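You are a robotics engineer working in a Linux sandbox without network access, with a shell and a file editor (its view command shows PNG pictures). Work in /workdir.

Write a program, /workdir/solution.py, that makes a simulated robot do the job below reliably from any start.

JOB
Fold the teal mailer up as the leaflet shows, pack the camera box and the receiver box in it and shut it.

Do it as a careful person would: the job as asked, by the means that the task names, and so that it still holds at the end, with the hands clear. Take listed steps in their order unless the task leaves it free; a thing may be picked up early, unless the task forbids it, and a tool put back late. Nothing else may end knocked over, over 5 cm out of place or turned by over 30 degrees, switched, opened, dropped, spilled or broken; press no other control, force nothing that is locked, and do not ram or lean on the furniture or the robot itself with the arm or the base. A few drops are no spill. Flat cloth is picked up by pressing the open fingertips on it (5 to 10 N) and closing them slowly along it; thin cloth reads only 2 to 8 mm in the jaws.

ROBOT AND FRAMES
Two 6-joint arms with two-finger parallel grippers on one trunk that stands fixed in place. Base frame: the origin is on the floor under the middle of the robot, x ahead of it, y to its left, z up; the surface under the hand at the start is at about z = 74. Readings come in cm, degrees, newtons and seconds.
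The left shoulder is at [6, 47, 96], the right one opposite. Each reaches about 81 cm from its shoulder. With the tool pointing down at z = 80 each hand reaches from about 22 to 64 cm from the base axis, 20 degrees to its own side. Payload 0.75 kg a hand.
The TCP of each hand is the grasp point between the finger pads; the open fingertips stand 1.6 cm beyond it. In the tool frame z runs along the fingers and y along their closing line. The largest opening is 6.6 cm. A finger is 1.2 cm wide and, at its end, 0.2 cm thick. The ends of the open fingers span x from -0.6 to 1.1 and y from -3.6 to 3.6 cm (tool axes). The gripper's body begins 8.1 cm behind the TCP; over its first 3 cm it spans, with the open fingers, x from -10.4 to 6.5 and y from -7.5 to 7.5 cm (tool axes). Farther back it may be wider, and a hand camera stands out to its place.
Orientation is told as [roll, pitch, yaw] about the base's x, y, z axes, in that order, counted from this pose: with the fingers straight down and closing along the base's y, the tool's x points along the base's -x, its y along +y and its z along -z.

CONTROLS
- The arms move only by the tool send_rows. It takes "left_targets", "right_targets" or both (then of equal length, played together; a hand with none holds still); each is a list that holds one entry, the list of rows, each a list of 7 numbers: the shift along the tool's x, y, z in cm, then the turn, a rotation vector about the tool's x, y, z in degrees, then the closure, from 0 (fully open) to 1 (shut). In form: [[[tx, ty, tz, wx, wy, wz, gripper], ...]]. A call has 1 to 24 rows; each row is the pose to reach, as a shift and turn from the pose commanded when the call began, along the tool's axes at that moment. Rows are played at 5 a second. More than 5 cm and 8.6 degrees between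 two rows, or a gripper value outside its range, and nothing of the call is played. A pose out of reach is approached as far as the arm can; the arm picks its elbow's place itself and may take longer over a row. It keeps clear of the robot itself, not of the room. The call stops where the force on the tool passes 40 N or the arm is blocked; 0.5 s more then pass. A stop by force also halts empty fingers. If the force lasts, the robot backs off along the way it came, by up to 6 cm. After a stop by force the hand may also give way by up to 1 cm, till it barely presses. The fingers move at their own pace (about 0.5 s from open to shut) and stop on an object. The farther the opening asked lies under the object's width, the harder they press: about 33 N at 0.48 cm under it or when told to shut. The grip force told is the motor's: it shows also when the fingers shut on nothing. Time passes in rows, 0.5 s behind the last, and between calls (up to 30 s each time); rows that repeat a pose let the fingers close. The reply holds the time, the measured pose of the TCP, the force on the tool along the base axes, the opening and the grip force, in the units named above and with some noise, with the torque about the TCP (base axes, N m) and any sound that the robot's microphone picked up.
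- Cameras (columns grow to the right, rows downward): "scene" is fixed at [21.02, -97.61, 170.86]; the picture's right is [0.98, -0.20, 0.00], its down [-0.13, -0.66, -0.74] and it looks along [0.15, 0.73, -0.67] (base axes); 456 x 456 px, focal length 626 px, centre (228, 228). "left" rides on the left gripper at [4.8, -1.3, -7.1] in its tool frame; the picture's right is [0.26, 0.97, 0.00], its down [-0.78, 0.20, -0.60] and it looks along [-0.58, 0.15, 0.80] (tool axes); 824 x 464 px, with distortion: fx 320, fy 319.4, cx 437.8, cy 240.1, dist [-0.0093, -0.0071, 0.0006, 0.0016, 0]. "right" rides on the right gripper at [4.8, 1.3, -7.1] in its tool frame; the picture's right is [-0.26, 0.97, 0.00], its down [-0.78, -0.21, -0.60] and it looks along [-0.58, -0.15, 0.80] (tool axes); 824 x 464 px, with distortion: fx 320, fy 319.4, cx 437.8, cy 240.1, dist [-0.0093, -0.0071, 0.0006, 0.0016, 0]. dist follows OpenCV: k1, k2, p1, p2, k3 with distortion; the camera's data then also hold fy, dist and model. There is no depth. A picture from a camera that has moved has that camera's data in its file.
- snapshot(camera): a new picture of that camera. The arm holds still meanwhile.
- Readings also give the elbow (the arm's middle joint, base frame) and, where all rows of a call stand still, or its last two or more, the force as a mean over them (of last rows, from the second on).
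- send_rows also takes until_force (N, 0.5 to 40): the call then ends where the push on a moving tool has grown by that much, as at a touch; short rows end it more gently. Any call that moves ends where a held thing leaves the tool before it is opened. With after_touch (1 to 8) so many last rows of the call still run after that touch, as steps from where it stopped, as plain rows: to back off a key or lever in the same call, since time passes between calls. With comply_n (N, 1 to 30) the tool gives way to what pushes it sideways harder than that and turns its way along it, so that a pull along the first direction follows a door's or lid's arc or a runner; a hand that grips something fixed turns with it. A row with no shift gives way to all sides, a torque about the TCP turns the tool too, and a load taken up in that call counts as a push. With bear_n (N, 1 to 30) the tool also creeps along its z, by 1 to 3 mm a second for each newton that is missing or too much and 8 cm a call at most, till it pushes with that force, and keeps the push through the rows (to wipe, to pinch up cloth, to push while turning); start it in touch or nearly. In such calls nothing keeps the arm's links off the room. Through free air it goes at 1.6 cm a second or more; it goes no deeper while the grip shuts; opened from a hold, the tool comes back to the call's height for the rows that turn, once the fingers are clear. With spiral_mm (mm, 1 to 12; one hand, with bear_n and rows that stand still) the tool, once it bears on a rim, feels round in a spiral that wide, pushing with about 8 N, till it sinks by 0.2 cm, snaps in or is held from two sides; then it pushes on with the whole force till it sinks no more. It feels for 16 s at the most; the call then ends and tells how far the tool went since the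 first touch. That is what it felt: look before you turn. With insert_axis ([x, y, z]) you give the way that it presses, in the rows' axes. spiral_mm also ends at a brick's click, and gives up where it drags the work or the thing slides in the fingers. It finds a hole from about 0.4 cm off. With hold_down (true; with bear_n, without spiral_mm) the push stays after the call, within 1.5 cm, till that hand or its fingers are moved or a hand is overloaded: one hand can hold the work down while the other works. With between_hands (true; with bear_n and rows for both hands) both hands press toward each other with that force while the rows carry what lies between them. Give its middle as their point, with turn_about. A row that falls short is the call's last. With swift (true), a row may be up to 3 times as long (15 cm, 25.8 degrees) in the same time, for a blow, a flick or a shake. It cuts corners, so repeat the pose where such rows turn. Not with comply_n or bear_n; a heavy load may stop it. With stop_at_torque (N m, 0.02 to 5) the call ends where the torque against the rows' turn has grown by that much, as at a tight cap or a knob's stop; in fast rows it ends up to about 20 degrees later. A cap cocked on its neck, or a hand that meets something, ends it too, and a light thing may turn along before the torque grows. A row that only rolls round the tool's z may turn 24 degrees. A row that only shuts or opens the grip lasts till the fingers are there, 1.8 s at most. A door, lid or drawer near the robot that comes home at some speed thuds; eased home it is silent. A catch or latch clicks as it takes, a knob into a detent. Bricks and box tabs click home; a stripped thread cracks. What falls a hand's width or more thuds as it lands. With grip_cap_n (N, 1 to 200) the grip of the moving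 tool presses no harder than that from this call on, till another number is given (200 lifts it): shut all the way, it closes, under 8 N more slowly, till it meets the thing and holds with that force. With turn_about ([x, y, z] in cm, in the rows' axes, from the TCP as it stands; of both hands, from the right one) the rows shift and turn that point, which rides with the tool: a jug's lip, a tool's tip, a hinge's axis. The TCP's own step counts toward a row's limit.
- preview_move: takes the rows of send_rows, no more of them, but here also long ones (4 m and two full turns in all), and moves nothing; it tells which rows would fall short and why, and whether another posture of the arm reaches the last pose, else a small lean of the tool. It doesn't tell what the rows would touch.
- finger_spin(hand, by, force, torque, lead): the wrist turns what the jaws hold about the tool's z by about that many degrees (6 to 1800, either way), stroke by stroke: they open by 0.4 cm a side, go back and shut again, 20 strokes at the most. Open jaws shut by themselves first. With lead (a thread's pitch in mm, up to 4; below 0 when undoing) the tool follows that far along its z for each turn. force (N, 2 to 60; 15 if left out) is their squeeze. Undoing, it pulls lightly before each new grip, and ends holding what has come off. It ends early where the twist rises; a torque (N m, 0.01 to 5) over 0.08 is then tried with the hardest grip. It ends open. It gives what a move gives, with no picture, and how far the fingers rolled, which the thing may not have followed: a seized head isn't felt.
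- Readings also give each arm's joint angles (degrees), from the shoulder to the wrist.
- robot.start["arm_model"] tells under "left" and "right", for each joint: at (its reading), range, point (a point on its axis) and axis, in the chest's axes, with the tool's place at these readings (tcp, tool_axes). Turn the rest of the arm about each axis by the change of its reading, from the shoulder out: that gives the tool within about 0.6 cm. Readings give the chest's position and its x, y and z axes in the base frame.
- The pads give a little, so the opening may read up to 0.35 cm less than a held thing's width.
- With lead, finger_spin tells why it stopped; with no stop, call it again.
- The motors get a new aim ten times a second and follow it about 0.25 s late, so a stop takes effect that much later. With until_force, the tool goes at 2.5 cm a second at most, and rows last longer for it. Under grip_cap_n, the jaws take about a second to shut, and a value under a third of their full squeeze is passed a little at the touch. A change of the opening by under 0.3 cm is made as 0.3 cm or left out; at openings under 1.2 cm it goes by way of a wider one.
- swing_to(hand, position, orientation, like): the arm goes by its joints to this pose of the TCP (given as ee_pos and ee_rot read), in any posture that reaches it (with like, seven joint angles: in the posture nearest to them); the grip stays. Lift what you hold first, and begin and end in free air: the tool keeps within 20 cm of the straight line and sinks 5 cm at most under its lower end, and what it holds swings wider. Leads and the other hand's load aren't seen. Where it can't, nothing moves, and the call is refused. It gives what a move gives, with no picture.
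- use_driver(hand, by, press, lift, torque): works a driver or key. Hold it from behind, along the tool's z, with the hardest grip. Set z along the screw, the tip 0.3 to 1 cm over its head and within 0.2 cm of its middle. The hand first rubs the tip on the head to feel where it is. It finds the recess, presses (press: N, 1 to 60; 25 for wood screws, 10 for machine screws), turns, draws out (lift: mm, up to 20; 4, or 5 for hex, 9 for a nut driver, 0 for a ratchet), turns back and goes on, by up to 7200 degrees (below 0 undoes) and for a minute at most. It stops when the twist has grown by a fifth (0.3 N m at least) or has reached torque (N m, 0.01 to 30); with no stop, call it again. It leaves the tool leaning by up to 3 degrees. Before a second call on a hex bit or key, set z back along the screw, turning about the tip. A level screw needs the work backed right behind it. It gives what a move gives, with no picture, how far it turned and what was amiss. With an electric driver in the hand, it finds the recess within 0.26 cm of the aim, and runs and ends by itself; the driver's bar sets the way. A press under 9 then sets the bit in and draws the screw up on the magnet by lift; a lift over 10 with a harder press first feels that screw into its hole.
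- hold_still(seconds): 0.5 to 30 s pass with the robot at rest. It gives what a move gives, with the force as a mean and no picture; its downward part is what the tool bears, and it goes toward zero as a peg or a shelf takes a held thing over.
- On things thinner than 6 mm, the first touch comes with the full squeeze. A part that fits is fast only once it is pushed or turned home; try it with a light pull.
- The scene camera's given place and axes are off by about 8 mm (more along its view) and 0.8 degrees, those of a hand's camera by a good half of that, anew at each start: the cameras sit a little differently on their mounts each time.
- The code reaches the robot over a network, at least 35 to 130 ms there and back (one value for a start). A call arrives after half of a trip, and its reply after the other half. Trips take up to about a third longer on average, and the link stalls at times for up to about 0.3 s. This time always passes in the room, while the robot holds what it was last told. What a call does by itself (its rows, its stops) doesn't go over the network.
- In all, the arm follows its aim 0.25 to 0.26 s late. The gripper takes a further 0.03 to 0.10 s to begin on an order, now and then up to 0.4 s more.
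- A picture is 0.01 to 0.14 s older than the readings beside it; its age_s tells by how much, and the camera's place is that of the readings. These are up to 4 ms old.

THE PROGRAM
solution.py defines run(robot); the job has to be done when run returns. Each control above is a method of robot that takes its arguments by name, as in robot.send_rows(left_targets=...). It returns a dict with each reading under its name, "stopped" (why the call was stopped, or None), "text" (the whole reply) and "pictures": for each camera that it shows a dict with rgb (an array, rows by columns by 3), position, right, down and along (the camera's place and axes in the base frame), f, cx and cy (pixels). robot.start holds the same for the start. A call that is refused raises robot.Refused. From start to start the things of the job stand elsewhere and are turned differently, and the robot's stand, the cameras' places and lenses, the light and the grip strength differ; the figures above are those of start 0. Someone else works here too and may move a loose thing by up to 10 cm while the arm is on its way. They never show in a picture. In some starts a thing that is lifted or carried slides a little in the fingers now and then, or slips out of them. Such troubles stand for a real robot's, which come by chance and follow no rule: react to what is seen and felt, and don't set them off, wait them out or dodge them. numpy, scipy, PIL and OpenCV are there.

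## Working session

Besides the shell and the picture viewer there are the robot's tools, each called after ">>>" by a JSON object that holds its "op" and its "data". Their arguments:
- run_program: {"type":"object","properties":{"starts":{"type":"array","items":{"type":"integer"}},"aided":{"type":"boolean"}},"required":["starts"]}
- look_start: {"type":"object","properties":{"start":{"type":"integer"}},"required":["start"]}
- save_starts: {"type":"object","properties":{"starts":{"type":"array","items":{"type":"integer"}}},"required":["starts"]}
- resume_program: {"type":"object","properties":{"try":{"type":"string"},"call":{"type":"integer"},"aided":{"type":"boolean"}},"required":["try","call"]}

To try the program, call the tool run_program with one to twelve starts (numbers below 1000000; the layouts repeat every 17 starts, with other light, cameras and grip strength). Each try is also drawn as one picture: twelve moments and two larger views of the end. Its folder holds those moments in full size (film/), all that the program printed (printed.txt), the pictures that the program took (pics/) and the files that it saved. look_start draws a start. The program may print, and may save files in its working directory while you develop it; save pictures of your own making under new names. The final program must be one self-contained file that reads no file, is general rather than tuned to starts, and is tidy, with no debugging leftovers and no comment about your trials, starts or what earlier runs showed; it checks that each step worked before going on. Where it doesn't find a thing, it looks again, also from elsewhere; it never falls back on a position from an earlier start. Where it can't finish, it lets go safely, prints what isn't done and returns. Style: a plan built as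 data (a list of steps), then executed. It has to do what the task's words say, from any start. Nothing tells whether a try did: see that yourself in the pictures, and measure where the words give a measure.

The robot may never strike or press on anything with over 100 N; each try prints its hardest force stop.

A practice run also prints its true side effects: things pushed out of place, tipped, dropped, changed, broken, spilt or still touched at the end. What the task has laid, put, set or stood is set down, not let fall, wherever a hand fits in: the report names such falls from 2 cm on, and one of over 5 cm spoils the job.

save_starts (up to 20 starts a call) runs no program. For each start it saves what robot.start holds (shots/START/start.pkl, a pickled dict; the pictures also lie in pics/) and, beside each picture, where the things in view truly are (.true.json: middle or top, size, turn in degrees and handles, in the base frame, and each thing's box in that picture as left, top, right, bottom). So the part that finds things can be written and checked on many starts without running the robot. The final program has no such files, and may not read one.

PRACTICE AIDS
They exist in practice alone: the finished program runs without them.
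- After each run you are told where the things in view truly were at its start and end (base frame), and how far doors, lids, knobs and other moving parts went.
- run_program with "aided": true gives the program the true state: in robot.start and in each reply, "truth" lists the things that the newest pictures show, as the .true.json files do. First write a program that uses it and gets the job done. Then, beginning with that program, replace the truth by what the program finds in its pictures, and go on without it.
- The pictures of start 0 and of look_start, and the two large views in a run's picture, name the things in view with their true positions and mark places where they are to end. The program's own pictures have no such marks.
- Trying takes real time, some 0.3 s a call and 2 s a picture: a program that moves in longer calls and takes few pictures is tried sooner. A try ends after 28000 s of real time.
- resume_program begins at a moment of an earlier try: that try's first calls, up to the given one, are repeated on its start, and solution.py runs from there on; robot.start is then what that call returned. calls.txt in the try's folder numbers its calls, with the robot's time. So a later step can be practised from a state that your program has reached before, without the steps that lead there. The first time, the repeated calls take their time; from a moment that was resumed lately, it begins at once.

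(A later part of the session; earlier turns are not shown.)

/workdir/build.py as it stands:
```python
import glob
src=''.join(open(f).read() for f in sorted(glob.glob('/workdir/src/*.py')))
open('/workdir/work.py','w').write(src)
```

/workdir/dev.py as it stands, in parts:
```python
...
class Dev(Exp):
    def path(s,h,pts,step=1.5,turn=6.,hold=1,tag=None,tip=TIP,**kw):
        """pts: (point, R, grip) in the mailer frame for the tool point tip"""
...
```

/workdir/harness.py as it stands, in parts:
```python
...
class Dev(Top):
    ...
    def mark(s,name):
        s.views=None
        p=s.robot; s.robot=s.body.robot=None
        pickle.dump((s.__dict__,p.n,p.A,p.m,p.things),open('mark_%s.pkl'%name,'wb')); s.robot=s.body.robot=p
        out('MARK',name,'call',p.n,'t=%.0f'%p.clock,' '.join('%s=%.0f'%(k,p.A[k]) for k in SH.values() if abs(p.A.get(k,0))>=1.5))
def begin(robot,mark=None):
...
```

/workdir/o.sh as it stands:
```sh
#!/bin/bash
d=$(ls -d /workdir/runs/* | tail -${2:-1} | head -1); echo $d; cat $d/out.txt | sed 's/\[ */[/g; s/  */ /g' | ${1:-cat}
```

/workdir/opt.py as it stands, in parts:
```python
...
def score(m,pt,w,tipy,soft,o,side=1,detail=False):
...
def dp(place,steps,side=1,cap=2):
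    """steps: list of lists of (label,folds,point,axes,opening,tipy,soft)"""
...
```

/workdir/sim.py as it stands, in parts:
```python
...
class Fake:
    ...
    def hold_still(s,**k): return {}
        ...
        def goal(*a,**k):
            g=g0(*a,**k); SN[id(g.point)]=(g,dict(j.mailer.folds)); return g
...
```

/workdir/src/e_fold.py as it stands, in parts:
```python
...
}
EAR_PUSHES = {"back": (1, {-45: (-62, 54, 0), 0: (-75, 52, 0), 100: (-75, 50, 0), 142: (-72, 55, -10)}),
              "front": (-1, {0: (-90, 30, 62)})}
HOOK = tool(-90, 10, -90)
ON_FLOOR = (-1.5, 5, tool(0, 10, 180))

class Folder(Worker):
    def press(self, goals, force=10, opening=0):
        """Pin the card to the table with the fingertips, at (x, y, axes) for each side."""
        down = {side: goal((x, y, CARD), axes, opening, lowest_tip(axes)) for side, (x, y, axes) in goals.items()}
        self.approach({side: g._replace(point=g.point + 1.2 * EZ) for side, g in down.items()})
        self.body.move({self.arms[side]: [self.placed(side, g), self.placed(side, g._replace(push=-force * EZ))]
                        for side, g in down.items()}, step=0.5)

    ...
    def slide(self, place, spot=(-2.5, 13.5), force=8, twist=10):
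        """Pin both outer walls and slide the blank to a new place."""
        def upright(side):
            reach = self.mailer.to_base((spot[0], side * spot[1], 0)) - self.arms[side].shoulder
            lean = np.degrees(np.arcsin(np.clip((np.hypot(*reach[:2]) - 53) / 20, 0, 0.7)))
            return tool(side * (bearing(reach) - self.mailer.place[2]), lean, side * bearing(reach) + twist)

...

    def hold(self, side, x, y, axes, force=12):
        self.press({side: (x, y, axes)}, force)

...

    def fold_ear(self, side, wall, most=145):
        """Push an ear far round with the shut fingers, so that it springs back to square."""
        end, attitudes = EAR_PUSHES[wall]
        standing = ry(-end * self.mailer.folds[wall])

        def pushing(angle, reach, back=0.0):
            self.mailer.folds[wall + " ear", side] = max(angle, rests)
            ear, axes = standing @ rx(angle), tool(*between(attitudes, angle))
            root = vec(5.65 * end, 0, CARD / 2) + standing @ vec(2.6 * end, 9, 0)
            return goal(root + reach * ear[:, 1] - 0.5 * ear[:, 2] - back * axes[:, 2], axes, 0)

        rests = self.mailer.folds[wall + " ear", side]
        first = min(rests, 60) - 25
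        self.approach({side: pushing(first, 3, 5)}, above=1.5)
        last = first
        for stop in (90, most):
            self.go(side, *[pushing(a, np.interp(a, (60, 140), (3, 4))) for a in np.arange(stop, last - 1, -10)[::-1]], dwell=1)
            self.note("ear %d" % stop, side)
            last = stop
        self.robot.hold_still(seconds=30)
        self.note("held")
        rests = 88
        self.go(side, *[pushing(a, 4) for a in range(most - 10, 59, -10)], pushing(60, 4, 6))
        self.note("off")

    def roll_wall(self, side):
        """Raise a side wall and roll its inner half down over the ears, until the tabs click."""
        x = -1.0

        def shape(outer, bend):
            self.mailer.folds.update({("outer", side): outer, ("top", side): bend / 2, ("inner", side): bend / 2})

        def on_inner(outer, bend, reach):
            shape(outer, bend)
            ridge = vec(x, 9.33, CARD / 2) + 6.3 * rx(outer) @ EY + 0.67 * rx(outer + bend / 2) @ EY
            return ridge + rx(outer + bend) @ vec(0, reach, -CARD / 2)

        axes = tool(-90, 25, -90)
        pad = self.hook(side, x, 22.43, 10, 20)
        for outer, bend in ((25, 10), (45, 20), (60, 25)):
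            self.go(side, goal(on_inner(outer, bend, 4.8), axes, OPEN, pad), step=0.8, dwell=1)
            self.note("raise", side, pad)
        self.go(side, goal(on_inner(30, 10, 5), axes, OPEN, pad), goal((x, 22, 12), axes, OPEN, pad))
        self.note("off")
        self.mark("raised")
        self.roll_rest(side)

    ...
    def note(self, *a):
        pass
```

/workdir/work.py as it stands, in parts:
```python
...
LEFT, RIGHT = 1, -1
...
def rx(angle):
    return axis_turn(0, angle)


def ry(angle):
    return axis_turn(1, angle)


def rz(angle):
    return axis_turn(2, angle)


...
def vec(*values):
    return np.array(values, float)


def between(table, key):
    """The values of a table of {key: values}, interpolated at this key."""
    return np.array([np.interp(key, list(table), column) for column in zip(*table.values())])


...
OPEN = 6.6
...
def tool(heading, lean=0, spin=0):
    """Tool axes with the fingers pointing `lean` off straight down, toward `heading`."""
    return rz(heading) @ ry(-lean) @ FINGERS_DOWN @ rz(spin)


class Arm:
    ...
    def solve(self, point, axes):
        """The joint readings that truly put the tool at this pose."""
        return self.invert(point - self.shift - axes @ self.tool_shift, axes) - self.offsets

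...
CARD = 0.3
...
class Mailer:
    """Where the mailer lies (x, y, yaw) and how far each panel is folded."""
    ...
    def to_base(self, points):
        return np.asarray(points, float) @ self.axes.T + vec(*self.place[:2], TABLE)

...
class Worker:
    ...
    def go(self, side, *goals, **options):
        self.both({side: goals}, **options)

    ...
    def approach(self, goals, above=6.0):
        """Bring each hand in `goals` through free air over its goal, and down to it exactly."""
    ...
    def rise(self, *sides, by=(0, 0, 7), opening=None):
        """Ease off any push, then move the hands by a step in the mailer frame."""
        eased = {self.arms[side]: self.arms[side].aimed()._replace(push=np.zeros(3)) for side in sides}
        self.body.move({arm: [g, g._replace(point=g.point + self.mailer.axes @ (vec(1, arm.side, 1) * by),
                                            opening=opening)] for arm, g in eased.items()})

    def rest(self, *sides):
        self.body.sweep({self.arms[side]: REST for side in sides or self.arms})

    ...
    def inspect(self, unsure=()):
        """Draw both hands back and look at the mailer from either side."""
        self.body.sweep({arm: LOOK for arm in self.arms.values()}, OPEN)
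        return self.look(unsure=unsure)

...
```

>>> {"op": "resume_program", "data": {"try": "066_start6", "call": 144, "aided": true}}

```text
start 6: the program ran to its end; ended at 546 s after 58 calls; force stops 0; side effects: none; picture: runs/067_start6/film.png
truly, at the start (base frame, cm): teal mailer middle [33.6, 1.6, 74.1], turned -104.0 degrees; camera box middle [30.4, 32.8, 75.0], turned 107.0 degrees; teal mailer inside top [34.0, 1.5, 74.3], turned -104.0 degrees; receiver box middle [32.2, -37.0, 74.9], turned 0.0 degrees; teal mailer right wall top middle [29.7, -13.9, 74.1], turned to 0.0 degrees (shut 90.0, open 0.0); teal mailer right outer wall middle [30.5, -10.5, 74.1], turned to -0.0 degrees (shut 90.0, open 0.0); teal mailer right inner wall middle [28.8, -17.2, 74.1], turned to 0.0 degrees (shut 90.0, open 0.0); teal mailer right back ear middle [39.2, -11.7, 74.1], turned to 0.0 degrees (shut 90.0, open 0.0); teal mailer right front ear middle [22.4, -7.4, 74.1], turned to -0.0 degrees (shut 90.0, open 0.0); teal mailer left outer wall middle [36.7, 13.7, 74.1], turned to -0.0 degrees (shut 90.0, open 0.0); teal mailer left front ear middle [28.0, 14.9, 74.1], turned to -0.0 degrees (shut 90.0, open 0.0); teal mailer left wall top middle [37.5, 17.1, 74.1], turned to 0.0 degrees (shut 90.0, open 0.0); teal mailer right lid wing middle [48.0, -12.9, 74.1], turned to 0.0 degrees (shut 90.0, open 0.0); teal mailer back wall middle [42.1, -0.6, 74.1], turned to -0.0 degrees (shut 90.0, open 0.0); teal mailer left inner wall middle [38.4, 20.4, 74.1], turned to 0.0 degrees (shut 90.0, open 0.0); teal mailer front wall middle [25.1, 3.8, 74.1], turned to 0.0 degrees (shut 90.0, open 0.0)
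truly, at the end (base frame, cm): teal mailer middle [40.4, -0.5, 74.1], turned -103.0 degrees; camera box middle [30.4, 32.8, 75.0], turned 107.0 degrees; teal mailer inside top [40.7, -0.6, 74.3], turned -103.0 degrees; receiver box middle [32.2, -37.0, 74.9], turned 0.0 degrees; teal mailer right lid wing middle [45.2, -12.5, 85.9], turned to -1.0 degrees (shut 90.0, open 0.0); teal mailer tuck flap middle [48.8, -2.5, 94.0], turned to -0.0 degrees (shut 90.0, open 0.0); teal mailer right front ear middle [31.0, -10.1, 77.0], turned to -17.6 degrees (shut 90.0, open 0.0); teal mailer left lid wing middle [49.9, 8.1, 85.9], turned to 0.0 degrees (shut 90.0, open 0.0); teal mailer left front ear middle [38.7, 9.3, 77.6], turned to 85.4 degrees (shut 90.0, open 0.0); teal mailer right inner wall middle [36.0, -19.5, 74.2], turned to 0.4 degrees (shut 90.0, open 0.0); teal mailer right back ear middle [42.8, -12.6, 77.3], turned to 24.9 degrees (shut 90.0, open 0.0); teal mailer lid middle [47.5, -2.2, 85.8], turned to -0.9 degrees (shut 90.0, open 0.0); teal mailer right wall top middle [36.8, -16.1, 74.2], turned to 1.2 degrees (shut 90.0, open 0.0); teal mailer right outer wall middle [37.6, -12.7, 74.1], turned to 0.0 degrees (shut 90.0, open 0.0); teal mailer left inner wall middle [44.7, 18.4, 74.3], turned to -0.0 degrees (shut 90.0, open 0.0); teal mailer left wall top middle [43.9, 15.0, 74.2], turned to 0.5 degrees (shut 90.0, open 0.0)
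truly, parts that move: teal mailer right wall top turns from 90 (shut) to 0 (open) degrees: 0 at the start, -0.5 to 3.6 on the way, 1.2 at the end; teal mailer right outer wall turns from 90 (shut) to 0 (open) degrees: -0 at the start, -11.9 to 0.7 on the way, 0 at the end; teal mailer right inner wall turns from 90 (shut) to 0 (open) degrees: 0 at the start, 0 to 5.2 on the way, 0.4 at the end; teal mailer right back ear turns from 90 (shut) to 0 (open) degrees: 0 at the start, -11.1 to 46 on the way, 24.9 at the end; teal mailer right front ear turns from 90 (shut) to 0 (open) degrees: -0 at the start, -35.4 to 0.4 on the way, -17.6 at the end; teal mailer left outer wall turns from 90 (shut) to 0 (open) degrees: -0 at the start, -0.1 to 3.1 on the way, 0.7 at the end; teal mailer left front ear turns from 90 (shut) to 0 (open) degrees: -0 at the start, -45.7 to 143.4 on the way, 85.4 at the end; teal mailer left wall top turns from 90 (shut) to 0 (open) degrees: 0 at the start, 0 to 0.7 on the way, 0.5 at the end
```

```bash
cd /workdir && ./o.sh
```

```text
/workdir/runs/067_start6
153 ear 90 l tip[2.5 9.7 2.8] e[-0.1 0.2 -0.4] F[1 0 -5] w0.00/22 Lo=0 B=82 F=90 LBe=-46 M=(41.7,0.2,74.1,-2.0,0)
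154 ear 145 l tip[3.3 6.2 3. ] e[-0.1 0.2 -0.1] F[-4 2 4] w0.00/22 
155 held 
156 off 
162 ear 90 l tip[-2.4 10. 2.5] e[-0.2 0.5 -0.3] F[-7 7 3] w0.00/21 LFe=68 F=93 LBe=-45 M=(41.8,0.2,74.1,-2.0,0)
163 ear 145 l tip[-2.6 6.4 2.7] e[0.3 0.4 -0.1] F[-1 3 3] w0.00/22 LFe=142 F=79
164 held LFe=143 Lt=0
165 off LFe=86
181 ear 90 r tip[4.6 11.8 3.1] e[1.9 2.3 -0.1] F[3 7 -3] w0.00/21 Ro=-1 RBe=28 B=96 LBe=-44 M=(41.8,0.0,74.2,-3.0,0)
182 ear 145 r tip[6.2 9.2 3. ] e[2.8 3.2 -0.1] F[-1 15 6] w0.00/22 Rt=1 Ro=0 RBe=44 Rw=-2 B=93 M=(41.8,0.1,74.1,-3.0,0)
183 held RBe=46 M=(41.9,0.2,74.2,-2.0,0)
184 off RBe=25 Lo=1 Rw=-1 B=82 M=(40.2,-0.5,74.1,-13.0,0)
190 ear 90 r tip[-2.6 9.6 2.7] e[-0.3 0.1 -0. ] F[-4 4 3] w0.00/22 M=(40.3,-0.5,74.1,-13.0,0)
191 ear 145 r tip[-3.2 6. 2.7] e[-0.2 0. -0.1] F[-3 4 3] w0.00/22 Lid=-1
192 held LFe=85
193 off 
202 look [39.8 -0.7 -13. ] d [-0.6 -0.2 -0. ] n 323 F=93/79 B=81/82 LFe=88/85 LBe=88/-44 RFe=88/-18 RBe=88/25 0.3s
MARK ears call 202 t=0 LFe=85 RFe=-18 LBe=-44 RBe=25 F=79 B=82
```

View /workdir/runs/067_start6/film.png

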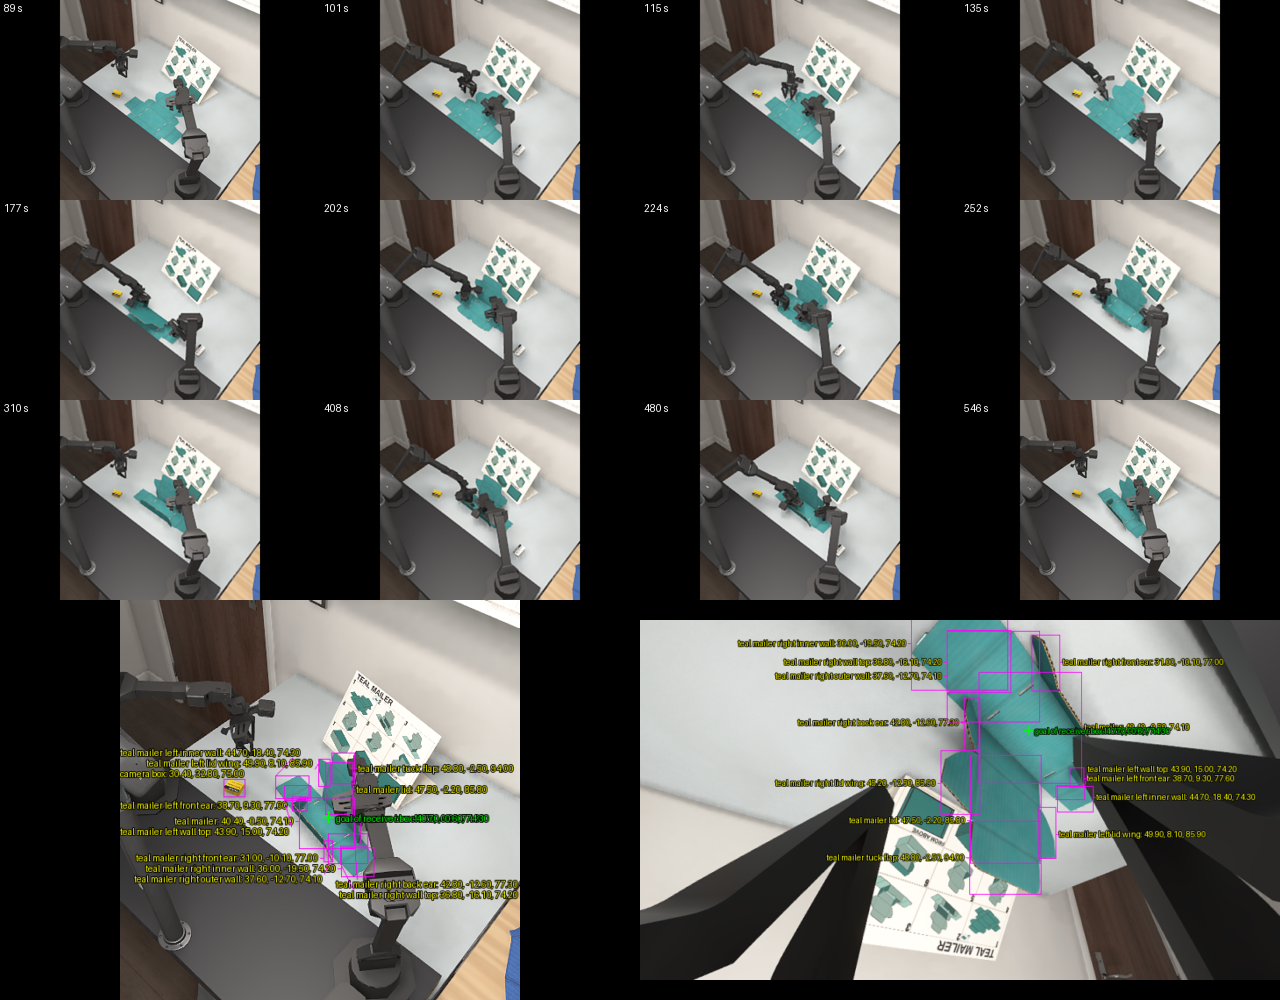

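```bash
cd /workdir
cat > t13.py <<'E'
from opt import *
import sys
def cands(wall,end,Wa,ang,other,flip,w=0,leans=range(-10,71,5),r=3.2,h=3.6):
    standing=ry(-end*Wa); ear=standing@rx(ang); root=vec(5.65*end,0,.15)+standing@vec(h*end,9,0)
    f=dict(B=84,F=88); f[wall]=Wa; k='LBe' if end>0 else 'LFe'; f[k]=ang; f['LFe' if end>0 else 'LBe']=other
    return [((ang,l),f,root+r*ear[:,1],ear@rz(end*(90-l)*1)@tool(-90,90,-90+180*flip),w,0,[k]) for l in leans]
for x0 in (38,40.5):
  for wall,end in (('B',1),('F',-1)):
    for other in (-10,88):
      for flip in (0,1):
        print(x0,wall,other,flip,end=' ')
        res=dp((x0,0,0),[cands(wall,end,86,a,other,flip,3 if a<-5 else 0) for a in (-10,15,40,65,90,115,138)])
        sc=[]
        for (lab,f,p,ax,w,ty,soft),q in res:
            m=Mailer((x0,0,0)); m.folds.update({KEY[k]:v for k,v in f.items()}); sc.append(round(score(m,p,w,ty,[KEY[k] for k in soft],ax),1))
        if min(sc)>0: print('    ',[c[0][1] for c,q in res],np.array(sc),[int(q[3]) for c,q in res],[int(q[5]) for c,q in res], res[0][0][3][:,2].round(1))
E
python3 t13.py
```

```text
38 B -10 0 cost 847.0
38 B -10 1 cost 847.0
38 B 88 0 cost 847.0
38 B 88 1 cost 847.0
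38 F -10 0 cost 847.0
38 F -10 1 cost 847.0
38 F 88 0 cost 847.0
38 F 88 1 cost 847.0
40.5 B -10 0 cost 847.0
40.5 B -10 1 cost 847.0
40.5 B 88 0 cost 847.0
40.5 B 88 1 cost 847.0
40.5 F -10 0 cost 847.0
40.5 F -10 1 cost 847.0
40.5 F 88 0 cost 847.0
40.5 F 88 1 cost 847.0
```

```bash
cd /workdir && sed -i 's/rz(end\*(90-l)\*1)/rz(-end*(90-l))/' t13.py && python3 t13.py
```

```text
38 B -10 0 cost 17.0
38 B -10 1 cost 25.5
38 B 88 0 cost 17.0
38 B 88 1 cost 25.5
38 F -10 0 cost 2.5
     [5, 0, -5, -10, -10, -5, 5] [4.2 3.6 2.9 2.2 2.1 1.1 1.3] [-1, -4, -10, -17, -16, -7, -2] [155, 131, 111, 93, 68, 36, 9] [ 0.1 -0.1 -1. ]
38 F -10 1 cost 2.6
     [20, 15, 10, 5, 0, 0, -5] [2.  3.8 3.1 2.8 3.4 2.  0.7] [20, 16, 9, 2, -4, -4, -5] [-48, -70, -87, -105, -123, -147, -167] [ 0.1 -0.3 -0.9]
38 F 88 0 cost 2.5
     [5, 0, -5, -10, -10, -5, 5] [4.2 3.6 2.9 2.2 2.1 1.1 1.3] [-1, -4, -10, -17, -16, -7, -2] [155, 131, 111, 93, 68, 36, 9] [ 0.1 -0.1 -1. ]
38 F 88 1 cost 2.6
     [20, 15, 10, 5, 0, 0, -5] [2.  3.8 3.1 2.8 3.4 2.  0.7] [20, 16, 9, 2, -4, -4, -5] [-48, -70, -87, -105, -123, -147, -167] [ 0.1 -0.3 -0.9]
40.5 B -10 0 cost 16.6
40.5 B -10 1 cost 25.5
40.5 B 88 0 cost 16.6
40.5 B 88 1 cost 25.5
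40.5 F -10 0 cost 2.5
     [5, 0, -5, -10, -10, -5, 5] [5.  3.6 2.9 2.2 2.1 1.1 1.3] [-1, -4, -10, -17, -15, -7, -2] [152, 128, 108, 90, 65, 33, 7] [ 0.1 -0.1 -1. ]
40.5 F -10 1 cost 3.2
     [20, 15, 10, 5, 0, 0, -10] [2.5 3.8 3.1 2.8 3.4 2.  0.5] [20, 16, 9, 2, -3, -3, -6] [-51, -72, -89, -107, -126, -150, -169] [ 0.1 -0.3 -0.9]
40.5 F 88 0 cost 2.5
     [5, 0, -5, -10, -10, -5, 5] [5.  3.6 2.9 2.2 2.1 1.1 1.3] [-1, -4, -10, -17, -15, -7, -2] [152, 128, 108, 90, 65, 33, 7] [ 0.1 -0.1 -1. ]
40.5 F 88 1 cost 3.2
     [20, 15, 10, 5, 0, 0, -10] [2.5 3.8 3.1 2.8 3.4 2.  0.5] [20, 16, 9, 2, -3, -3, -6] [-51, -72, -89, -107, -126, -150, -169] [ 0.1 -0.3 -0.9]
```

```bash
cd /workdir && cat > t14.py <<'E'
exec(open('t13.py').read().split('for x0')[0])
x0=39
for flip in (0,1):
  for a in (-10,15,40,65,90,115,138):
    R=[]
    for lab,f,p,ax,w,ty,soft in cands('B',1,86,a,-10,flip,0,range(10,76,5),r=3.6,h=3.2):
        m=Mailer((x0,0,0)); m.folds.update({KEY[k]:v for k,v in f.items()}); s=score(m,p,w,ty,[KEY[k] for k in soft],ax)
        if s>0: q=ARMS[1].solve(m.to_base(p)-ax@TIP,ax); R.append('%d:%.1f(%d,%d,%d)'%(lab[1],s,q[3],q[4],q[5]))
    print(flip,a,*R)
E
python3 t14.py
```

```text
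0 -10 25:0.3(31,53,-86) 30:0.6(38,52,-93) 35:1.4(45,52,-100) 40:1.8(52,53,-106) 45:2.3(59,55,-113) 50:2.8(65,57,-119) 55:1.9(70,60,-124) 60:1.0(75,63,-129) 65:0.0(79,66,-133)
0 15 25:0.2(31,36,-62) 30:0.9(41,33,-73) 35:1.2(54,30,-86) 40:1.6(68,30,-101) 45:2.1(82,32,-115) 50:2.8(93,35,-127) 55:2.3(102,39,-137) 60:1.4(109,45,-144) 65:0.5(114,50,-150)
0 40 25:0.3(14,25,-19) 30:0.8(22,17,-28) 35:0.2(42,10,-48) 45:0.5(135,12,-141) 50:2.0(151,20,-157) 55:1.5(158,28,-164) 60:0.8(162,36,-168) 65:0.1(164,45,-171)
0 65 30:0.5(-25,21,46) 35:1.4(-44,16,65) 40:1.0(-73,14,95) 45:0.9(-101,17,124) 50:0.4(-119,22,143) 55:0.1(-130,29,154)
0 90 35:0.8(-43,38,90) 40:1.3(-54,38,100) 45:0.9(-64,39,111) 50:0.5(-72,41,120) 55:0.1(-80,44,128)
0 115 40:0.0(-41,63,107)
0 138
1 -10 20:0.0(25,55,98) 25:0.4(32,53,92) 30:0.9(39,52,85) 35:1.1(46,52,78) 40:1.1(52,53,72) 45:1.3(59,55,65) 50:0.9(65,57,60)
1 15 25:0.6(31,36,116) 30:0.7(42,32,105) 35:0.7(55,30,91) 40:0.7(69,30,77) 45:1.0(83,32,63) 50:1.5(94,35,51) 55:0.2(103,40,41)
1 40 35:0.0(45,10,128) 45:0.6(138,13,36) 50:1.8(152,20,21) 55:0.7(159,29,14)
1 65 25:0.0(-15,27,-143) 30:0.9(-26,21,-131) 35:1.3(-46,16,-111) 40:0.9(-75,14,-81) 45:1.5(-103,17,-52) 50:1.1(-121,22,-34) 55:0.6(-131,29,-23)
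1 90 20:0.2(-17,46,-116) 25:1.2(-25,42,-108) 30:2.1(-34,39,-99) 35:3.0(-44,38,-88) 40:2.5(-54,38,-78) 45:1.8(-64,39,-67) 50:1.0(-73,41,-58) 55:0.3(-80,45,-50)
1 115 25:0.0(-24,61,-86) 30:0.9(-30,61,-81) 35:1.7(-36,62,-76) 40:2.1(-41,63,-71) 45:1.6(-46,64,-67) 50:0.9(-51,66,-63) 55:0.3(-56,69,-59)
1 138
```

```bash
cd /workdir && python3 - <<'E'
s=open('src/e_fold.py').read()
a=s.index("EAR_PUSHES = "); b=s.index("HOOK = ")
s=s[:a]+'''ENDS = {"back": 1, "front": -1}
EAR_PUSH = {-45: (-108, 52, 0), 20: (-100, 52, 0), 90: (-78, 52, 0), 145: (-70, 54, -10)}
EAR_GRIPS = {"back": (35, 90), "front": (0, -90)}
'''+s[b:]
a=s.index("    def fold_ear("); b=s.index("    def roll_wall(")
s=s[:a]+'''    def on_ear(self, side, wall, wall_angle, angle, reach, height):
        """A point on a standing ear, and the ear's axes."""
        end = ENDS[wall]
        standing = ry(-end * wall_angle)
        ear = standing @ rx(angle)
        return vec(5.65 * end, 0, CARD / 2) + standing @ vec(height * end, 9, 0) + reach * ear[:, 1], ear

    def push_ear(self, side, wall="back", most=145):
        """Push an ear far round with the shut fingers, so that it springs back to square."""
        def pushing(angle, back=0.0):
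            self.mailer.folds[wall + " ear", side] = max(angle, rests)
            point, ear = self.on_ear(side, wall, self.mailer.folds[wall], angle, 4.0, 1.7)
            axes = tool(*between(EAR_PUSH, angle))
            return goal(point - 0.5 * ear[:, 2] - back * axes[:, 2], axes, 0)

        rests = self.mailer.folds[wall + " ear", side]
        first = min(rests, 60) - 35
        self.approach({side: pushing(first, 5)}, above=1.5)
        last = first
        for stop in (40, 90, most):
            self.go(side, *[pushing(a) for a in np.arange(stop, last - 1, -10)[::-1]], dwell=1)
            self.note("ear %d" % stop, side)
            last = stop
        self.robot.hold_still(seconds=8)
        rests = 86
        self.go(side, *[pushing(a) for a in range(most - 10, 59, -10)], pushing(60, 6))
        self.note("off")

    def square_ear(self, side, wall, most=90):
        """Pinch a standing ear, crease it by turning the hand, and leave it square with its wall upright."""
        lean, spin = EAR_GRIPS[wall]

        def pinching(wall_angle, angle, opening=0.0, back=0.0):
            self.mailer.folds.update({wall: wall_angle, (wall + " ear", side): angle})
            point, ear = self.on_ear(side, wall, wall_angle, angle, 3.2, 3.6)
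            axes = ear @ rz(ENDS[wall] * (lean - 90)) @ tool(-90, 90, spin)
            return goal(point - back * axes[:, 2], axes, opening)

        standing, first = self.mailer.folds[wall], self.mailer.folds[wall + " ear", side]
        self.approach({side: pinching(standing, first, 5, 4)}, above=3)
        self.go(side, pinching(standing, first, 5), pinching(standing, first, 0.8), pinching(standing, first), step=1, dwell=2)
        self.note("shut", side)
        if most > 90:
            self.go(side, *[pinching(86, a) for a in np.arange(most, first, -10)[::-1]], dwell=1)
            self.note("over", side)
            self.robot.hold_still(seconds=8)
            self.go(side, *[pinching(86, a) for a in range(most - 10, 90, -10)])
        self.go(side, pinching(94, 92), dwell=2)
        self.note("square", side)
        self.go(side, pinching(92, 92, 2), pinching(88, 88, 2.5, 6))
        self.note("off")

'''+s[b:]
open('src/e_fold.py','w').write(s)
E
python3 build.py; cat > solution.py <<'E'
import sys; sys.path.insert(0,'/workdir')
from harness import *
@guarded
def run(robot):
    j=begin(robot,'066_start6:F')
    j.mailer.folds.update({'front':90,'back':82,('front ear',-1):-18})
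    for side in (LEFT,RIGHT):
        j.hold(-side,*ON_FLOOR,force=10)
        j.push_ear(side); j.square_ear(side,'back'); j.square_ear(side,'front',143); j.rest(side)
        j.rise(-side,by=(0,0,10)); j.rest(-side)
    j.inspect(); j.mark('ears')
E
python3 sim.py
```

```text
push_ear:862 run:9 {l finger-Lw: 0.5, l leaflet: 61.8, r leaflet: 60.3}
push_ear:865 run:9 {l leaflet: 61.4, l finger-LBe: 0.1, l mount-Lw: 0.8, l rail-LFe: 0.3, l rail-F: 1.1, r leaflet: 59.7, r rail-RFe: 0.1, r mount-Rw: 0.5, r rail-F: 1.0}
push_ear:870 run:9 {l rail-LFe: 0.4, r rail-RFe: 0.1, r mount-Rw: 1.1}
square_ear:885 run:9 {hands: 0.8}
square_ear:892 run:9 {hands: 0.7, l mount-Lid: -0.1, l mount-T: -0.0, l mount-Lw: -0.0, r mount-Lid: -0.1, r mount-T: -0.0, r mount-Rw: -0.0}
square_ear:894 run:9 {hands: 0.5, l mount-Lid: -0.0, l mount-T: -0.1, l mount-Lw: 0.2, r mount-Lid: -0.0, r mount-T: -0.1, r mount-Rw: 0.2}
square_ear:884 run:9 {hands: 1.4}
square_ear:888 run:9 {hands: 0.2, l mount-Lw: 0.1, l mount-Lid: -0.1, l mount-T: -0.1, r mount-Rw: 0.1, r mount-Lid: -0.1, r mount-T: -0.1}
square_ear:891 run:9 {hands: 0.9, l mount-Lid: -0.1, l mount-T: -0.1, l mount-Lw: 0.1, r mount-Lid: -0.1, r mount-T: -0.1, r mount-Rw: 0.1}
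calls 49 rows 661
```

```bash
cd /workdir && python3 - <<'E'
s=open('src/e_fold.py').read()
s=s.replace('''EAR_GRIPS = {"back": (35, 90), "front": (0, -90)}''','''EAR_GRIPS = {"back": {90: (35, 90)}, "front": {0: (0, -90), 60: (-12, -90), 100: (-12, -90), 143: (3, -90)}}''')
s=s.replace('''        lean, spin = EAR_GRIPS[wall]

''','').replace('''            axes = ear @ rz(ENDS[wall] * (lean - 90))''','''            lean, spin = between(EAR_GRIPS[wall], angle)
            axes = ear @ rz(ENDS[wall] * (lean - 90))''')
s=s.replace("ON_FLOOR = (","FAR_SIDE = (0, 18.5, tool(-90, 18, -90))\nON_FLOOR = (")
open('src/e_fold.py','w').write(s)
E
python3 build.py; cat > solution.py <<'E'
import sys; sys.path.insert(0,'/workdir')
from harness import *
@guarded
def run(robot):
    j=begin(robot,'066_start6:F')
    j.mailer.folds.update({'front':90,'back':82,('front ear',-1):-18})
    j.slide((37.5,0,0),spot=(-2.5,14.5),twist=68); j.inspect(); j.mailer.folds.update({'front':88,'back':82})
    j.mark('FB')
    for side in (LEFT,RIGHT):
        j.hold(-side,-1.5,7,tool(-90,15,-90),force=10)
        j.push_ear(side); j.square_ear(side,'back'); j.square_ear(side,'front',143); j.rest(side)
        j.rise(-side,by=(0,0,10)); j.rest(-side)
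    j.inspect(); j.mark('ears')
E
python3 sim.py; V="l rail-LFe" python3 sim.py | head -5 | cut -c1-160
```

```text
slide:798 run:7 {l mount-Lid: 0.1, l mount-Lw: 1.0, r mount-Lid: 0.1, r rail-Rw: 1.0}
press:753 hold:803 run:10 {r mount-T: -0.0, r mount-Lid: -0.1, r mount-Rw: -0.1, l mount-Lid: -0.1, l mount-T: -0.0, l mount-Lw: -0.1, l finger-LFe: 0.1}
press:754 hold:803 run:10 {r mount-Lid: 0.1, r mount-T: 1.1, r mount-Rw: -0.1, l mount-Lid: -0.1, l mount-T: 1.2, l finger-LFe: 0.1, l mount-Lw: -0.1}
push_ear:863 run:11 {l leaflet: 58.4}
push_ear:866 run:11 {l leaflet: 58.0, l finger-LBe: 0.1, l mount-Lw: 0.8, l rail-LFe: 0.3, l rail-F: 1.0, r rail-RFe: 0.1, r mount-Rw: 0.5, r rail-F: 1.0}
push_ear:871 run:11 {l rail-LFe: 0.3, r rail-RFe: 0.1, r mount-Rw: 1.1}
square_ear:888 run:11 {l mount-Lid: 0.6, l mount-T: 0.9, l mount-Lw: 1.2, r mount-Lid: 0.6, r mount-T: 0.9, r mount-Rw: 1.2}
square_ear:891 run:11 {l mount-Lid: 0.6, l mount-T: 0.9, l mount-Lw: 1.2, r mount-Lid: 0.6, r mount-T: 0.9, r mount-Rw: 1.2}
square_ear:892 run:11 {l mount-Lid: 0.1, l mount-T: 0.2, l mount-Lw: -0.0, r mount-Lid: 0.1, r mount-T: 0.2, r mount-Rw: -0.0}
square_ear:894 run:11 {l mount-Lid: -0.1, l mount-T: 0.6, l mount-Lw: 0.4, r mount-Lid: -0.1, r mount-T: 0.6, r mount-Rw: 0.4}
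rise:684 run:12 {r mount-Lid: -0.1, r mount-Rw: -0.1, r mount-T: -0.1, l mount-Lid: -0.1, l finger-LFe: 0.1, l mount-Lw: -0.1, l mount-T: -0.1}
calls 55 rows 696
l rail-LFe 1.2 {'F': 88, 'B': 82, 'LFe': -4, 'LBe': 100, 'RFe': -18, 'RBe': -2} [([38, 37, 115, 116, 34, -147], [1.9, 8.4, 2.4])]
l rail-LFe 1.2 {'F': 88, 'B': 82, 'LFe': -4, 'LBe': 105, 'RFe': -18, 'RBe': -2} [([38, 37, 115, 116, 34, -147], [1.9, 8.4, 2.4])]
l rail-LFe 0.8 {'F': 88, 'B': 82, 'LFe': -4, 'LBe': 110, 'RFe': -18, 'RBe': -2} [([39, 38, 114, 120, 33, -146], [2.1, 7.8, 2.4])]
l rail-LFe 0.8 {'F': 88, 'B': 82, 'LFe': -4, 'LBe': 115, 'RFe': -18, 'RBe': -2} [([39, 38, 114, 120, 33, -146], [2.1, 7.8, 2.4])]
l rail-LFe 0.4 {'F': 88, 'B': 82, 'LFe': -4, 'LBe': 120, 'RFe': -18, 'RBe': -2} [([40, 38, 114, 123, 32, -145], [2.4, 7.1, 2.3])]
```

```bash
cd /workdir && python3 - <<'E'
s=open('src/e_fold.py').read()
s=s.replace("60: (-12, -90), 100: (-12, -90), 143","55: (-18, -90), 105: (-18, -90), 143")
s=s.replace('''    def hold(self, side, x, y, axes, force=12):
        self.press({side: (x, y, axes)}, force)''','''    def hold(self, side, x, y, axes, force=12, opening=0):
        self.press({side: (x, y, axes)}, force, opening)''')
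s=s.replace("FAR_SIDE = (0, 18.5, tool(-90, 18, -90))","FAR_SIDE = (0, 18.5, tool(-90, 15, 0), 12, OPEN)")
s=s.replace("pinching(94, 92), dwell=2","pinching(93, 92), dwell=2")
open('src/e_fold.py','w').write(s)
E
python3 build.py; cat > solution.py <<'E'
import sys; sys.path.insert(0,'/workdir')
from harness import *
@guarded
def run(robot):
    j=begin(robot,'066_start6:F')
    j.mailer.folds.update({'front':90,'back':82,('front ear',-1):-18})
    j.slide((37.5,0,0),spot=(-3,13.5),twist=-85); j.inspect(); j.mailer.folds.update({'front':88,'back':82})
    j.mark('FB')
    for side in (LEFT,RIGHT):
        j.hold(-side,*FAR_SIDE)
        j.square_ear(side,'front',143); j.push_ear(side); j.square_ear(side,'back');  j.rest(side)
        j.rise(-side,by=(0,0,10)); j.rest(-side)
    j.inspect(); j.mark('ears')
E
python3 sim.py
```

```text
press:754 slide:786 run:7 {l finger-LFe: 0.3}
slide:798 run:7 {l rail-Lw: -0.1, r rail-Rw: -0.1, l finger-LFe: 0.3}
rise:684 slide:800 run:7 {l finger-LFe: 0.3}
square_ear:888 run:11 {l finger-F: 0.4, r finger-F: 0.4}
square_ear:891 run:11 {l finger-F: 0.4, r finger-F: 0.4}
push_ear:863 run:11 {l mount-Lid: 0.4, l mount-Lw: -0.1, l mount-T: -0.1, l rail-Lw: 0.4, l wrist-Lw: -0.0, l finger-Lw: 0.1, l leaflet: 58.4, r mount-Lid: -0.1, r mount-T: -0.1, r mount-Rw: -0.1, r wrist-Rw: 0.4}
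push_ear:866 run:11 {l leaflet: 58.0, l finger-LBe: 0.1, l mount-Lw: 0.8, l finger-LFe: 0.3, l rail-F: 1.0, r finger-RFe: 0.2, r mount-Rw: 0.5, r rail-F: 1.0}
push_ear:871 run:11 {l finger-LFe: 0.5, r finger-RFe: 0.3, r mount-Rw: 1.1}
square_ear:892 run:11 {l finger-LFe: 0.4, r mount-Lid: 1.0, r mount-T: 1.2, r finger-RFe: 0.4}
calls 55 rows 707
```

```bash
cd /workdir && sed -i "s/spot=(-3,13.5),twist=-85/twist=55/; s/j.square_ear(side,'front',143); j.push_ear/j.square_ear(side,'front',143); j.rest(side); j.push_ear/" solution.py && python3 sim.py
```

```text
slide:798 run:7 {l mount-Lid: -0.1, l mount-Lw: -0.1, r mount-Lid: -0.1, r mount-Rw: -0.0}
square_ear:888 run:11 {l finger-F: 0.4, r finger-F: 0.4}
square_ear:891 run:11 {l finger-F: 0.4, r finger-F: 0.4}
push_ear:863 run:11 {l leaflet: 58.4}
push_ear:866 run:11 {l leaflet: 58.0, l finger-LBe: 0.1, l mount-Lw: 0.8, l finger-LFe: 0.3, l rail-F: 1.0, r finger-RFe: 0.2, r mount-Rw: 0.5, r rail-F: 1.0}
push_ear:871 run:11 {l finger-LFe: 0.5, r finger-RFe: 0.3, r mount-Rw: 1.1}
square_ear:892 run:11 {l finger-LFe: 0.4, r mount-Lid: 1.0, r mount-T: 1.2, r finger-RFe: 0.4}
calls 57 rows 701
```

>>> {"op": "resume_program", "data": {"try": "066_start6", "call": 144, "aided": true}}

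```text
start 6: the program ran to its end; ended at 525 s after 92 calls; force stops 0; side effects: none; picture: runs/068_start6/film.png
truly, at the start (base frame, cm): teal mailer middle [33.6, 1.6, 74.1], turned -104.0 degrees; camera box middle [30.4, 32.8, 75.0], turned 107.0 degrees; teal mailer inside top [34.0, 1.5, 74.3], turned -104.0 degrees; receiver box middle [32.2, -37.0, 74.9], turned 0.0 degrees; teal mailer right wall top middle [29.7, -13.9, 74.1], turned to 0.0 degrees (shut 90.0, open 0.0); teal mailer right outer wall middle [30.5, -10.5, 74.1], turned to -0.0 degrees (shut 90.0, open 0.0); teal mailer right inner wall middle [28.8, -17.2, 74.1], turned to 0.0 degrees (shut 90.0, open 0.0); teal mailer right back ear middle [39.2, -11.7, 74.1], turned to 0.0 degrees (shut 90.0, open 0.0); teal mailer right front ear middle [22.4, -7.4, 74.1], turned to -0.0 degrees (shut 90.0, open 0.0); teal mailer left outer wall middle [36.7, 13.7, 74.1], turned to -0.0 degrees (shut 90.0, open 0.0); teal mailer left front ear middle [28.0, 14.9, 74.1], turned to -0.0 degrees (shut 90.0, open 0.0); teal mailer left wall top middle [37.5, 17.1, 74.1], turned to 0.0 degrees (shut 90.0, open 0.0); teal mailer right lid wing middle [48.0, -12.9, 74.1], turned to 0.0 degrees (shut 90.0, open 0.0); teal mailer back wall middle [42.1, -0.6, 74.1], turned to -0.0 degrees (shut 90.0, open 0.0); teal mailer left inner wall middle [38.4, 20.4, 74.1], turned to 0.0 degrees (shut 90.0, open 0.0); teal mailer front wall middle [25.1, 3.8, 74.1], turned to 0.0 degrees (shut 90.0, open 0.0)
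truly, at the end (base frame, cm): teal mailer middle [37.7, 0.2, 74.2], turned -89.0 degrees; camera box middle [30.4, 32.8, 75.0], turned 107.0 degrees; teal mailer inside top [38.1, 0.2, 74.3], turned -89.0 degrees; receiver box middle [32.2, -37.0, 74.9], turned 0.0 degrees; teal mailer right lid wing middle [45.4, -10.3, 85.8], turned to 0.1 degrees (shut 90.0, open 0.0); teal mailer left lid wing middle [45.1, 10.8, 85.8], turned to 0.0 degrees (shut 90.0, open 0.0); teal mailer tuck flap middle [46.6, 0.3, 93.9], turned to -0.0 degrees (shut 90.0, open 0.0); teal mailer right front ear middle [34.5, -9.2, 77.2], turned to 82.3 degrees (shut 90.0, open 0.0); teal mailer left front ear middle [34.3, 9.3, 77.2], turned to 84.7 degrees (shut 90.0, open 0.0); teal mailer right inner wall middle [37.9, -19.2, 74.2], turned to 0.3 degrees (shut 90.0, open 0.0); teal mailer right back ear middle [41.5, -9.0, 77.5], turned to 83.8 degrees (shut 90.0, open 0.0); teal mailer left back ear middle [41.3, 9.4, 77.5], turned to 85.9 degrees (shut 90.0, open 0.0); teal mailer left inner wall middle [37.5, 19.6, 74.2], turned to 0.4 degrees (shut 90.0, open 0.0); teal mailer right wall top middle [37.9, -15.8, 74.2], turned to -0.1 degrees (shut 90.0, open 0.0); teal mailer lid middle [45.3, 0.3, 85.8], turned to -0.0 degrees (shut 90.0, open 0.0); teal mailer left wall top middle [37.5, 16.2, 74.2], turned to -0.1 degrees (shut 90.0, open 0.0)
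truly, parts that move: teal mailer right wall top turns from 90 (shut) to 0 (open) degrees: 0 at the start, -0.5 to 0.3 on the way, -0.1 at the end; teal mailer right outer wall turns from 90 (shut) to 0 (open) degrees: -0 at the start, -0.9 to 1.1 on the way, 0.2 at the end; teal mailer right inner wall turns from 90 (shut) to 0 (open) degrees: 0 at the start, 0 to 0.6 on the way, 0.3 at the end; teal mailer right back ear turns from 90 (shut) to 0 (open) degrees: 0 at the start, -0.9 to 142 on the way, 83.8 at the end; teal mailer right front ear turns from 90 (shut) to 0 (open) degrees: -0 at the start, -17.8 to 139.3 on the way, 82.3 at the end; teal mailer left outer wall turns from 90 (shut) to 0 (open) degrees: -0 at the start, -0.8 to 1.6 on the way, -0 at the end; teal mailer left front ear turns from 90 (shut) to 0 (open) degrees: -0 at the start, -3.2 to 143.3 on the way, 84.7 at the end; teal mailer left wall top turns from 90 (shut) to 0 (open) degrees: 0 at the start, -0.6 to 0.6 on the way, -0.1 at the end
```

```bash
cd /workdir && ./o.sh
```

```text
/workdir/runs/068_start6
151 slid l tip[-2.8 13.6 0.4] e[-0.3 0.1 0.1] F[8 -3 7] w0.00/21 Lo=0 F=89 LBe=-37 M=(38.1,0.1,74.2,0.0,0)
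151 slid r tip[-2.9 13.6 0.3] e[-0.4 0.1 -0. ] F[8 -4 7] w0.00/22 
156 look [37.4 -0. -0.7] d [-0.6 -0.1 -0.7] n 456 F=88/89 B=81/80 LFe=-2/-3 LBe=-38/-37 RFe=-16/-18 RBe=-1/-1 0.2s
MARK FB call 156 t=0 LFe=-3 RFe=-18 LBe=-37 F=89 B=80
166 shut l tip[-6. 12.3 3.8] e[-0.1 0.1 0.1] F[1 0 5] w0.17/27 B=81 F=87 M=(38.0,0.1,74.2,0.0,0)
168 over l tip[-4.3 6. 4.1] e[-0.3 -0.5 0.3] F[-3 2 1] w0.21/28 Ro=1 LFe=143 F=90 LBe=-40 M=(37.4,0.2,74.3,1.0,1)
171 square l tip[-2.6 8.7 3.8] e[-0.3 -0.2 0.2] F[-4 4 3] w0.17/28 Ro=0 Ri=1 LFe=92 M=(37.6,0.2,74.2,0.0,0)
172 off LFe=85
179 ear 40 l tip[3.8 12.8 1.9] e[0.1 0.4 -0.3] F[6 -1 -5] w0.00/20 Ri=0 LBe=31 M=(37.6,0.1,74.2,0.0,0)
180 ear 90 l tip[1.9 9.9 2.1] e[-0. 0.4 -0.3] F[5 -2 -6] w0.00/19 LBe=83
181 ear 145 l tip[2.9 6.1 2. ] e[-0.3 0.1 -0.2] F[-4 4 4] w0.00/19 B=74 LBe=144
183 off LBe=86 M=(37.6,0.1,74.1,0.0,0)
189 shut l tip[2.8 9.3 4.2] e[-0.2 0.1 0. ] F[-5 4 2] w0.17/28 LBe=85
190 square l tip[2.1 8.9 3.7] e[-0.1 -0. 0.1] F[1 0 3] w0.17/28 Ro=-1 Ri=1 B=84 LBe=91 M=(37.6,0.1,74.2,0.0,0)
191 off LBe=86
205 shut r tip[-6.9 12.2 3.7] e[-0.2 0.2 0. ] F[-2 3 8] w0.21/28 Ro=0 Ri=0 RFe=-16 Lt=0 B=83 F=89
207 over r tip[-3.9 6.5 4.1] e[0. 0.1 0.2] F[-5 9 3] w0.21/28 RFe=139 Lo=2 Lt=-1 B=82 Li=1 F=90 M=(37.6,0.1,74.4,0.0,2)
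210 square r tip[-2.5 8.9 3.7] e[-0.3 0. 0.1] F[-5 6 5] w0.17/28 RFe=91 Lo=0 M=(37.7,0.1,74.1,1.0,0)
211 off RFe=82 M=(37.7,0.1,74.2,1.0,0)
216 ear 40 r tip[3.8 12.9 1.7] e[0.3 0.5 -0.2] F[6 -1 -5] w0.00/19 RBe=29 B=88
217 ear 90 r tip[1.8 9.9 1.7] e[0. 0.4 -0.3] F[4 -1 -6] w0.00/19 RBe=82 B=85
218 ear 145 r tip[2.9 6.2 1.8] e[-0.1 0.1 -0.2] F[-5 4 4] w0.00/19 RBe=141 RFe=87 B=75
220 off RBe=84 RFe=82 M=(37.7,0.2,74.2,1.0,0)
226 shut r tip[2.5 9.1 3.8] e[-0.1 -0.1 -0.1] F[-4 4 4] w0.17/28 RBe=87 Lt=0 F=88
227 square r tip[2.2 8.8 3.6] e[-0.1 -0.1 -0. ] F[-2 4 2] w0.17/28 RBe=93 Lo=-1 B=81 M=(37.7,0.1,74.2,1.0,0)
228 off RBe=84
236 look [37.1 0.1 0.5] d [-0.6 -0.1 -0.5] n 455 F=79/88 B=80/81 LFe=88/85 LBe=87/86 RFe=87/82 RBe=89/84 0.2s
MARK ears call 236 t=0 LFe=85 RFe=82 LBe=86 RBe=84 F=88 B=81
```

```bash
cd /workdir
cat > t15.py <<'E'
from opt import *
m=Mailer((37.2,0,0)); m.folds.update({KEY[k]:v for k,v in dict(F=88,B=82,LFe=88,LBe=88,RFe=88,RBe=88).items()})
for x in (-1,-2):
 for lean in (50,40,30,20,10,0):
  for spin in (90,75):
    ax=tool(-90,lean,spin); p=vec(x,np.interp(lean,(0,30,50),(9,8,14)),np.interp(lean,(0,30,50),(3,7,6)))
    q=ARMS[1].solve(m.to_base(p)-ax@TIP,ax); print(x,lean,spin,q.round(),score(m,p,4 if lean<45 else 0,0,[KEY[k] for k in ('LFe','LBe','Lo')],ax,1,True))
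E
python3 t15.py | head -12; cat runs/056_start6/out.txt | cut -c1-140 | sed 's/\[ */[/g; s/  */ /g'
```

```text
-1 50 90 [ 29.  28. 122.  90.  42. 131.] {}
-1 50 75 [ 29.  27. 122.  90.  42. 146.] {}
-1 40 90 [ 36.  26. 115.  71.  33. 157.] {}
-1 40 75 [ 36.  26. 115.  70.  33. 172.] -1.006671776857111
-1 30 90 [  43.   27.  105.   42.   33. -169.] {'lim': 0.6, 'Lw': 1.9}
-1 30 75 [  43.   27.  105.   42.   33. -154.] {'Lw': 1.6}
-1 20 90 [  46.   30.  100.   23.   38. -150.] {'Lw': 1.7}
-1 20 75 [  46.   30.   99.   23.   38. -135.] {'Lw': 1.5}
-1 10 90 [  49.   34.   93.    9.   46. -137.] {'Lid': 1.8, 'Lw': 1.6}
-1 10 75 [  49.   34.   93.    9.   46. -122.] {'Lid': 1.8, 'Lw': 1.3}
-1 0 90 [  52.   39.   85.   -0.   56. -128.] {'Lid': 1.5, 'Lw': 1.5}
-1 0 75 [  52.   39.   85.   -0.   56. -113.] {'Lid': 1.2, 'Lw': 1.2}
234 down l tip[-1.3 23.1 0.1] e[-0.2 0.2 0.1] F[-6 4 13] w6.51/0 M=(38.5,0.1,74.1,-1.0,0)
235 at l tip[-1.1 22.2 0.3] e[-0.1 -0.3 0.1] F[-3 4 3] w6.61/0 Lo=1
236 arc l tip[-1.1 22.1 0.5] e[-0.2 -0.3 -0.1] F[0 1 -5] w6.61/1 Lo=2
237 arc l tip[-1.2 22. 1.8] e[-0.2 -0.3 -0. ] F[1 1 -5] w6.61/0 Lo=6 Lt=3 Li=3
238 arc l tip[-1.2 21.7 3.4] e[-0.2 -0.2 -0.2] F[2 2 -6] w6.61/0 Lo=10 Lt=6 Li=5
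239 raise l tip[-1. 20.2 5.5] e[0.1 0.5 -0.3] F[3 1 -4] w6.61/0 Lo=17 Lt=12 Li=11
240 raise l tip[-1. 16.7 9.3] e[0. 0.4 -0.2] F[0 1 -6] w6.61/0 Lo=43 Lt=9 Li=8
241 raise l tip[-0.9 13.6 11. ] e[0.1 0.3 -0.1] F[-5 5 2] w6.61/0 Lo=62 Lt=8 Li=7
242 off Lo=27 Lt=1 Li=1
MARK raised call 242 t=438 Lo=27 LFe=87 RFe=89 LBe=88 RBe=92 F=70 B=60
247 roll 50 15 l tip[-1. 15.6 8.5] e[-0. 0.2 -0.1] F[2 -1 -5] w0.00/22 Lo=54 Lt=4 Li=3
248 roll 70 20 l tip[-0.9 12. 10.1] e[0.1 0.3 -0.1] F[2 0 -5] w0.00/22 Lo=75
249 roll 88 25 l tip[-0.8 8.6 10.3] e[0.2 0.4 -0.1] F[-4 5 2] w0.00/22 Lo=92 LFe=96 Lt=6 Li=5 LBe=94
250 roll 90 50 l tip[-0.6 6.8 9.6] e[0.4 0.6 0. ] F[-3 6 4] w0.00/22 Lo=99 LFe=118 Lt=13 Li=11 F=69 LBe=107
253 roll 90 72 l tip[-1. 5.1 8.3] e[0. 0.1 -0.1] F[-5 7 1] w0.00/22 RFe=88 Lo=47 LFe=87 Lt=1 B=61 Li=1 F=68 LBe=88 M=(40.7,-13.3,74.
254 roll 90 78 l tip[-1.1 4.9 7.8] e[-0.1 0.1 -0.2] F[1 0 2] w6.54/0 RBe=91 B=62 M=(41.1,-14.9,74.2,14.0,0)
255 roll 90 100 l tip[-1. 4.8 6.3] e[-0. 0.1 0. ] F[1 0 2] w6.54/0 Lo=46 M=(41.3,-15.3,74.1,14.0,0)
256 roll 90 120 l tip[-1.1 5.2 4.9] e[-0.1 0.2 0.1] F[1 0 3] w5.95/0 Lo=44 Lt=0 Li=0 M=(41.4,-15.8,74.2,14.0,0)
257 roll 90 140 l tip[-1.2 6. 3.6] e[-0.2 0.1 0.1] F[1 -1 3] w4.76/0 
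258 roll 90 160 l tip[-1.1 7.2 2.7] e[-0.1 0.1 -0. ] F[-1 0 3] w3.18/0 
259 roll 90 175 l tip[-1.1 8.3 2.2] e[-0.1 0.2 -0.1] F[1 -2 2] w1.78/0 
260 roll 90 182 l tip[-1.1 8.8 2.2] e[-0.1 0.2 -0. ] F[-2 2 2] w0.94/0 
261 squeeze l tip[-1.1 9.3 2. ] e[-0.1 0.2 -0.2] F[2 -2 1] w0.28/0 
262 off 
266 look [40.8 -15.9 14.2] d [-0.6 -0.1 0.2] n 256 F=68/68 B=61/62 Lid=0/-0 LFe=91/87 LBe=89/88 Lo=93/44 Lt=92/0 Li=91/0 RFe=88/88 RBe=92
```

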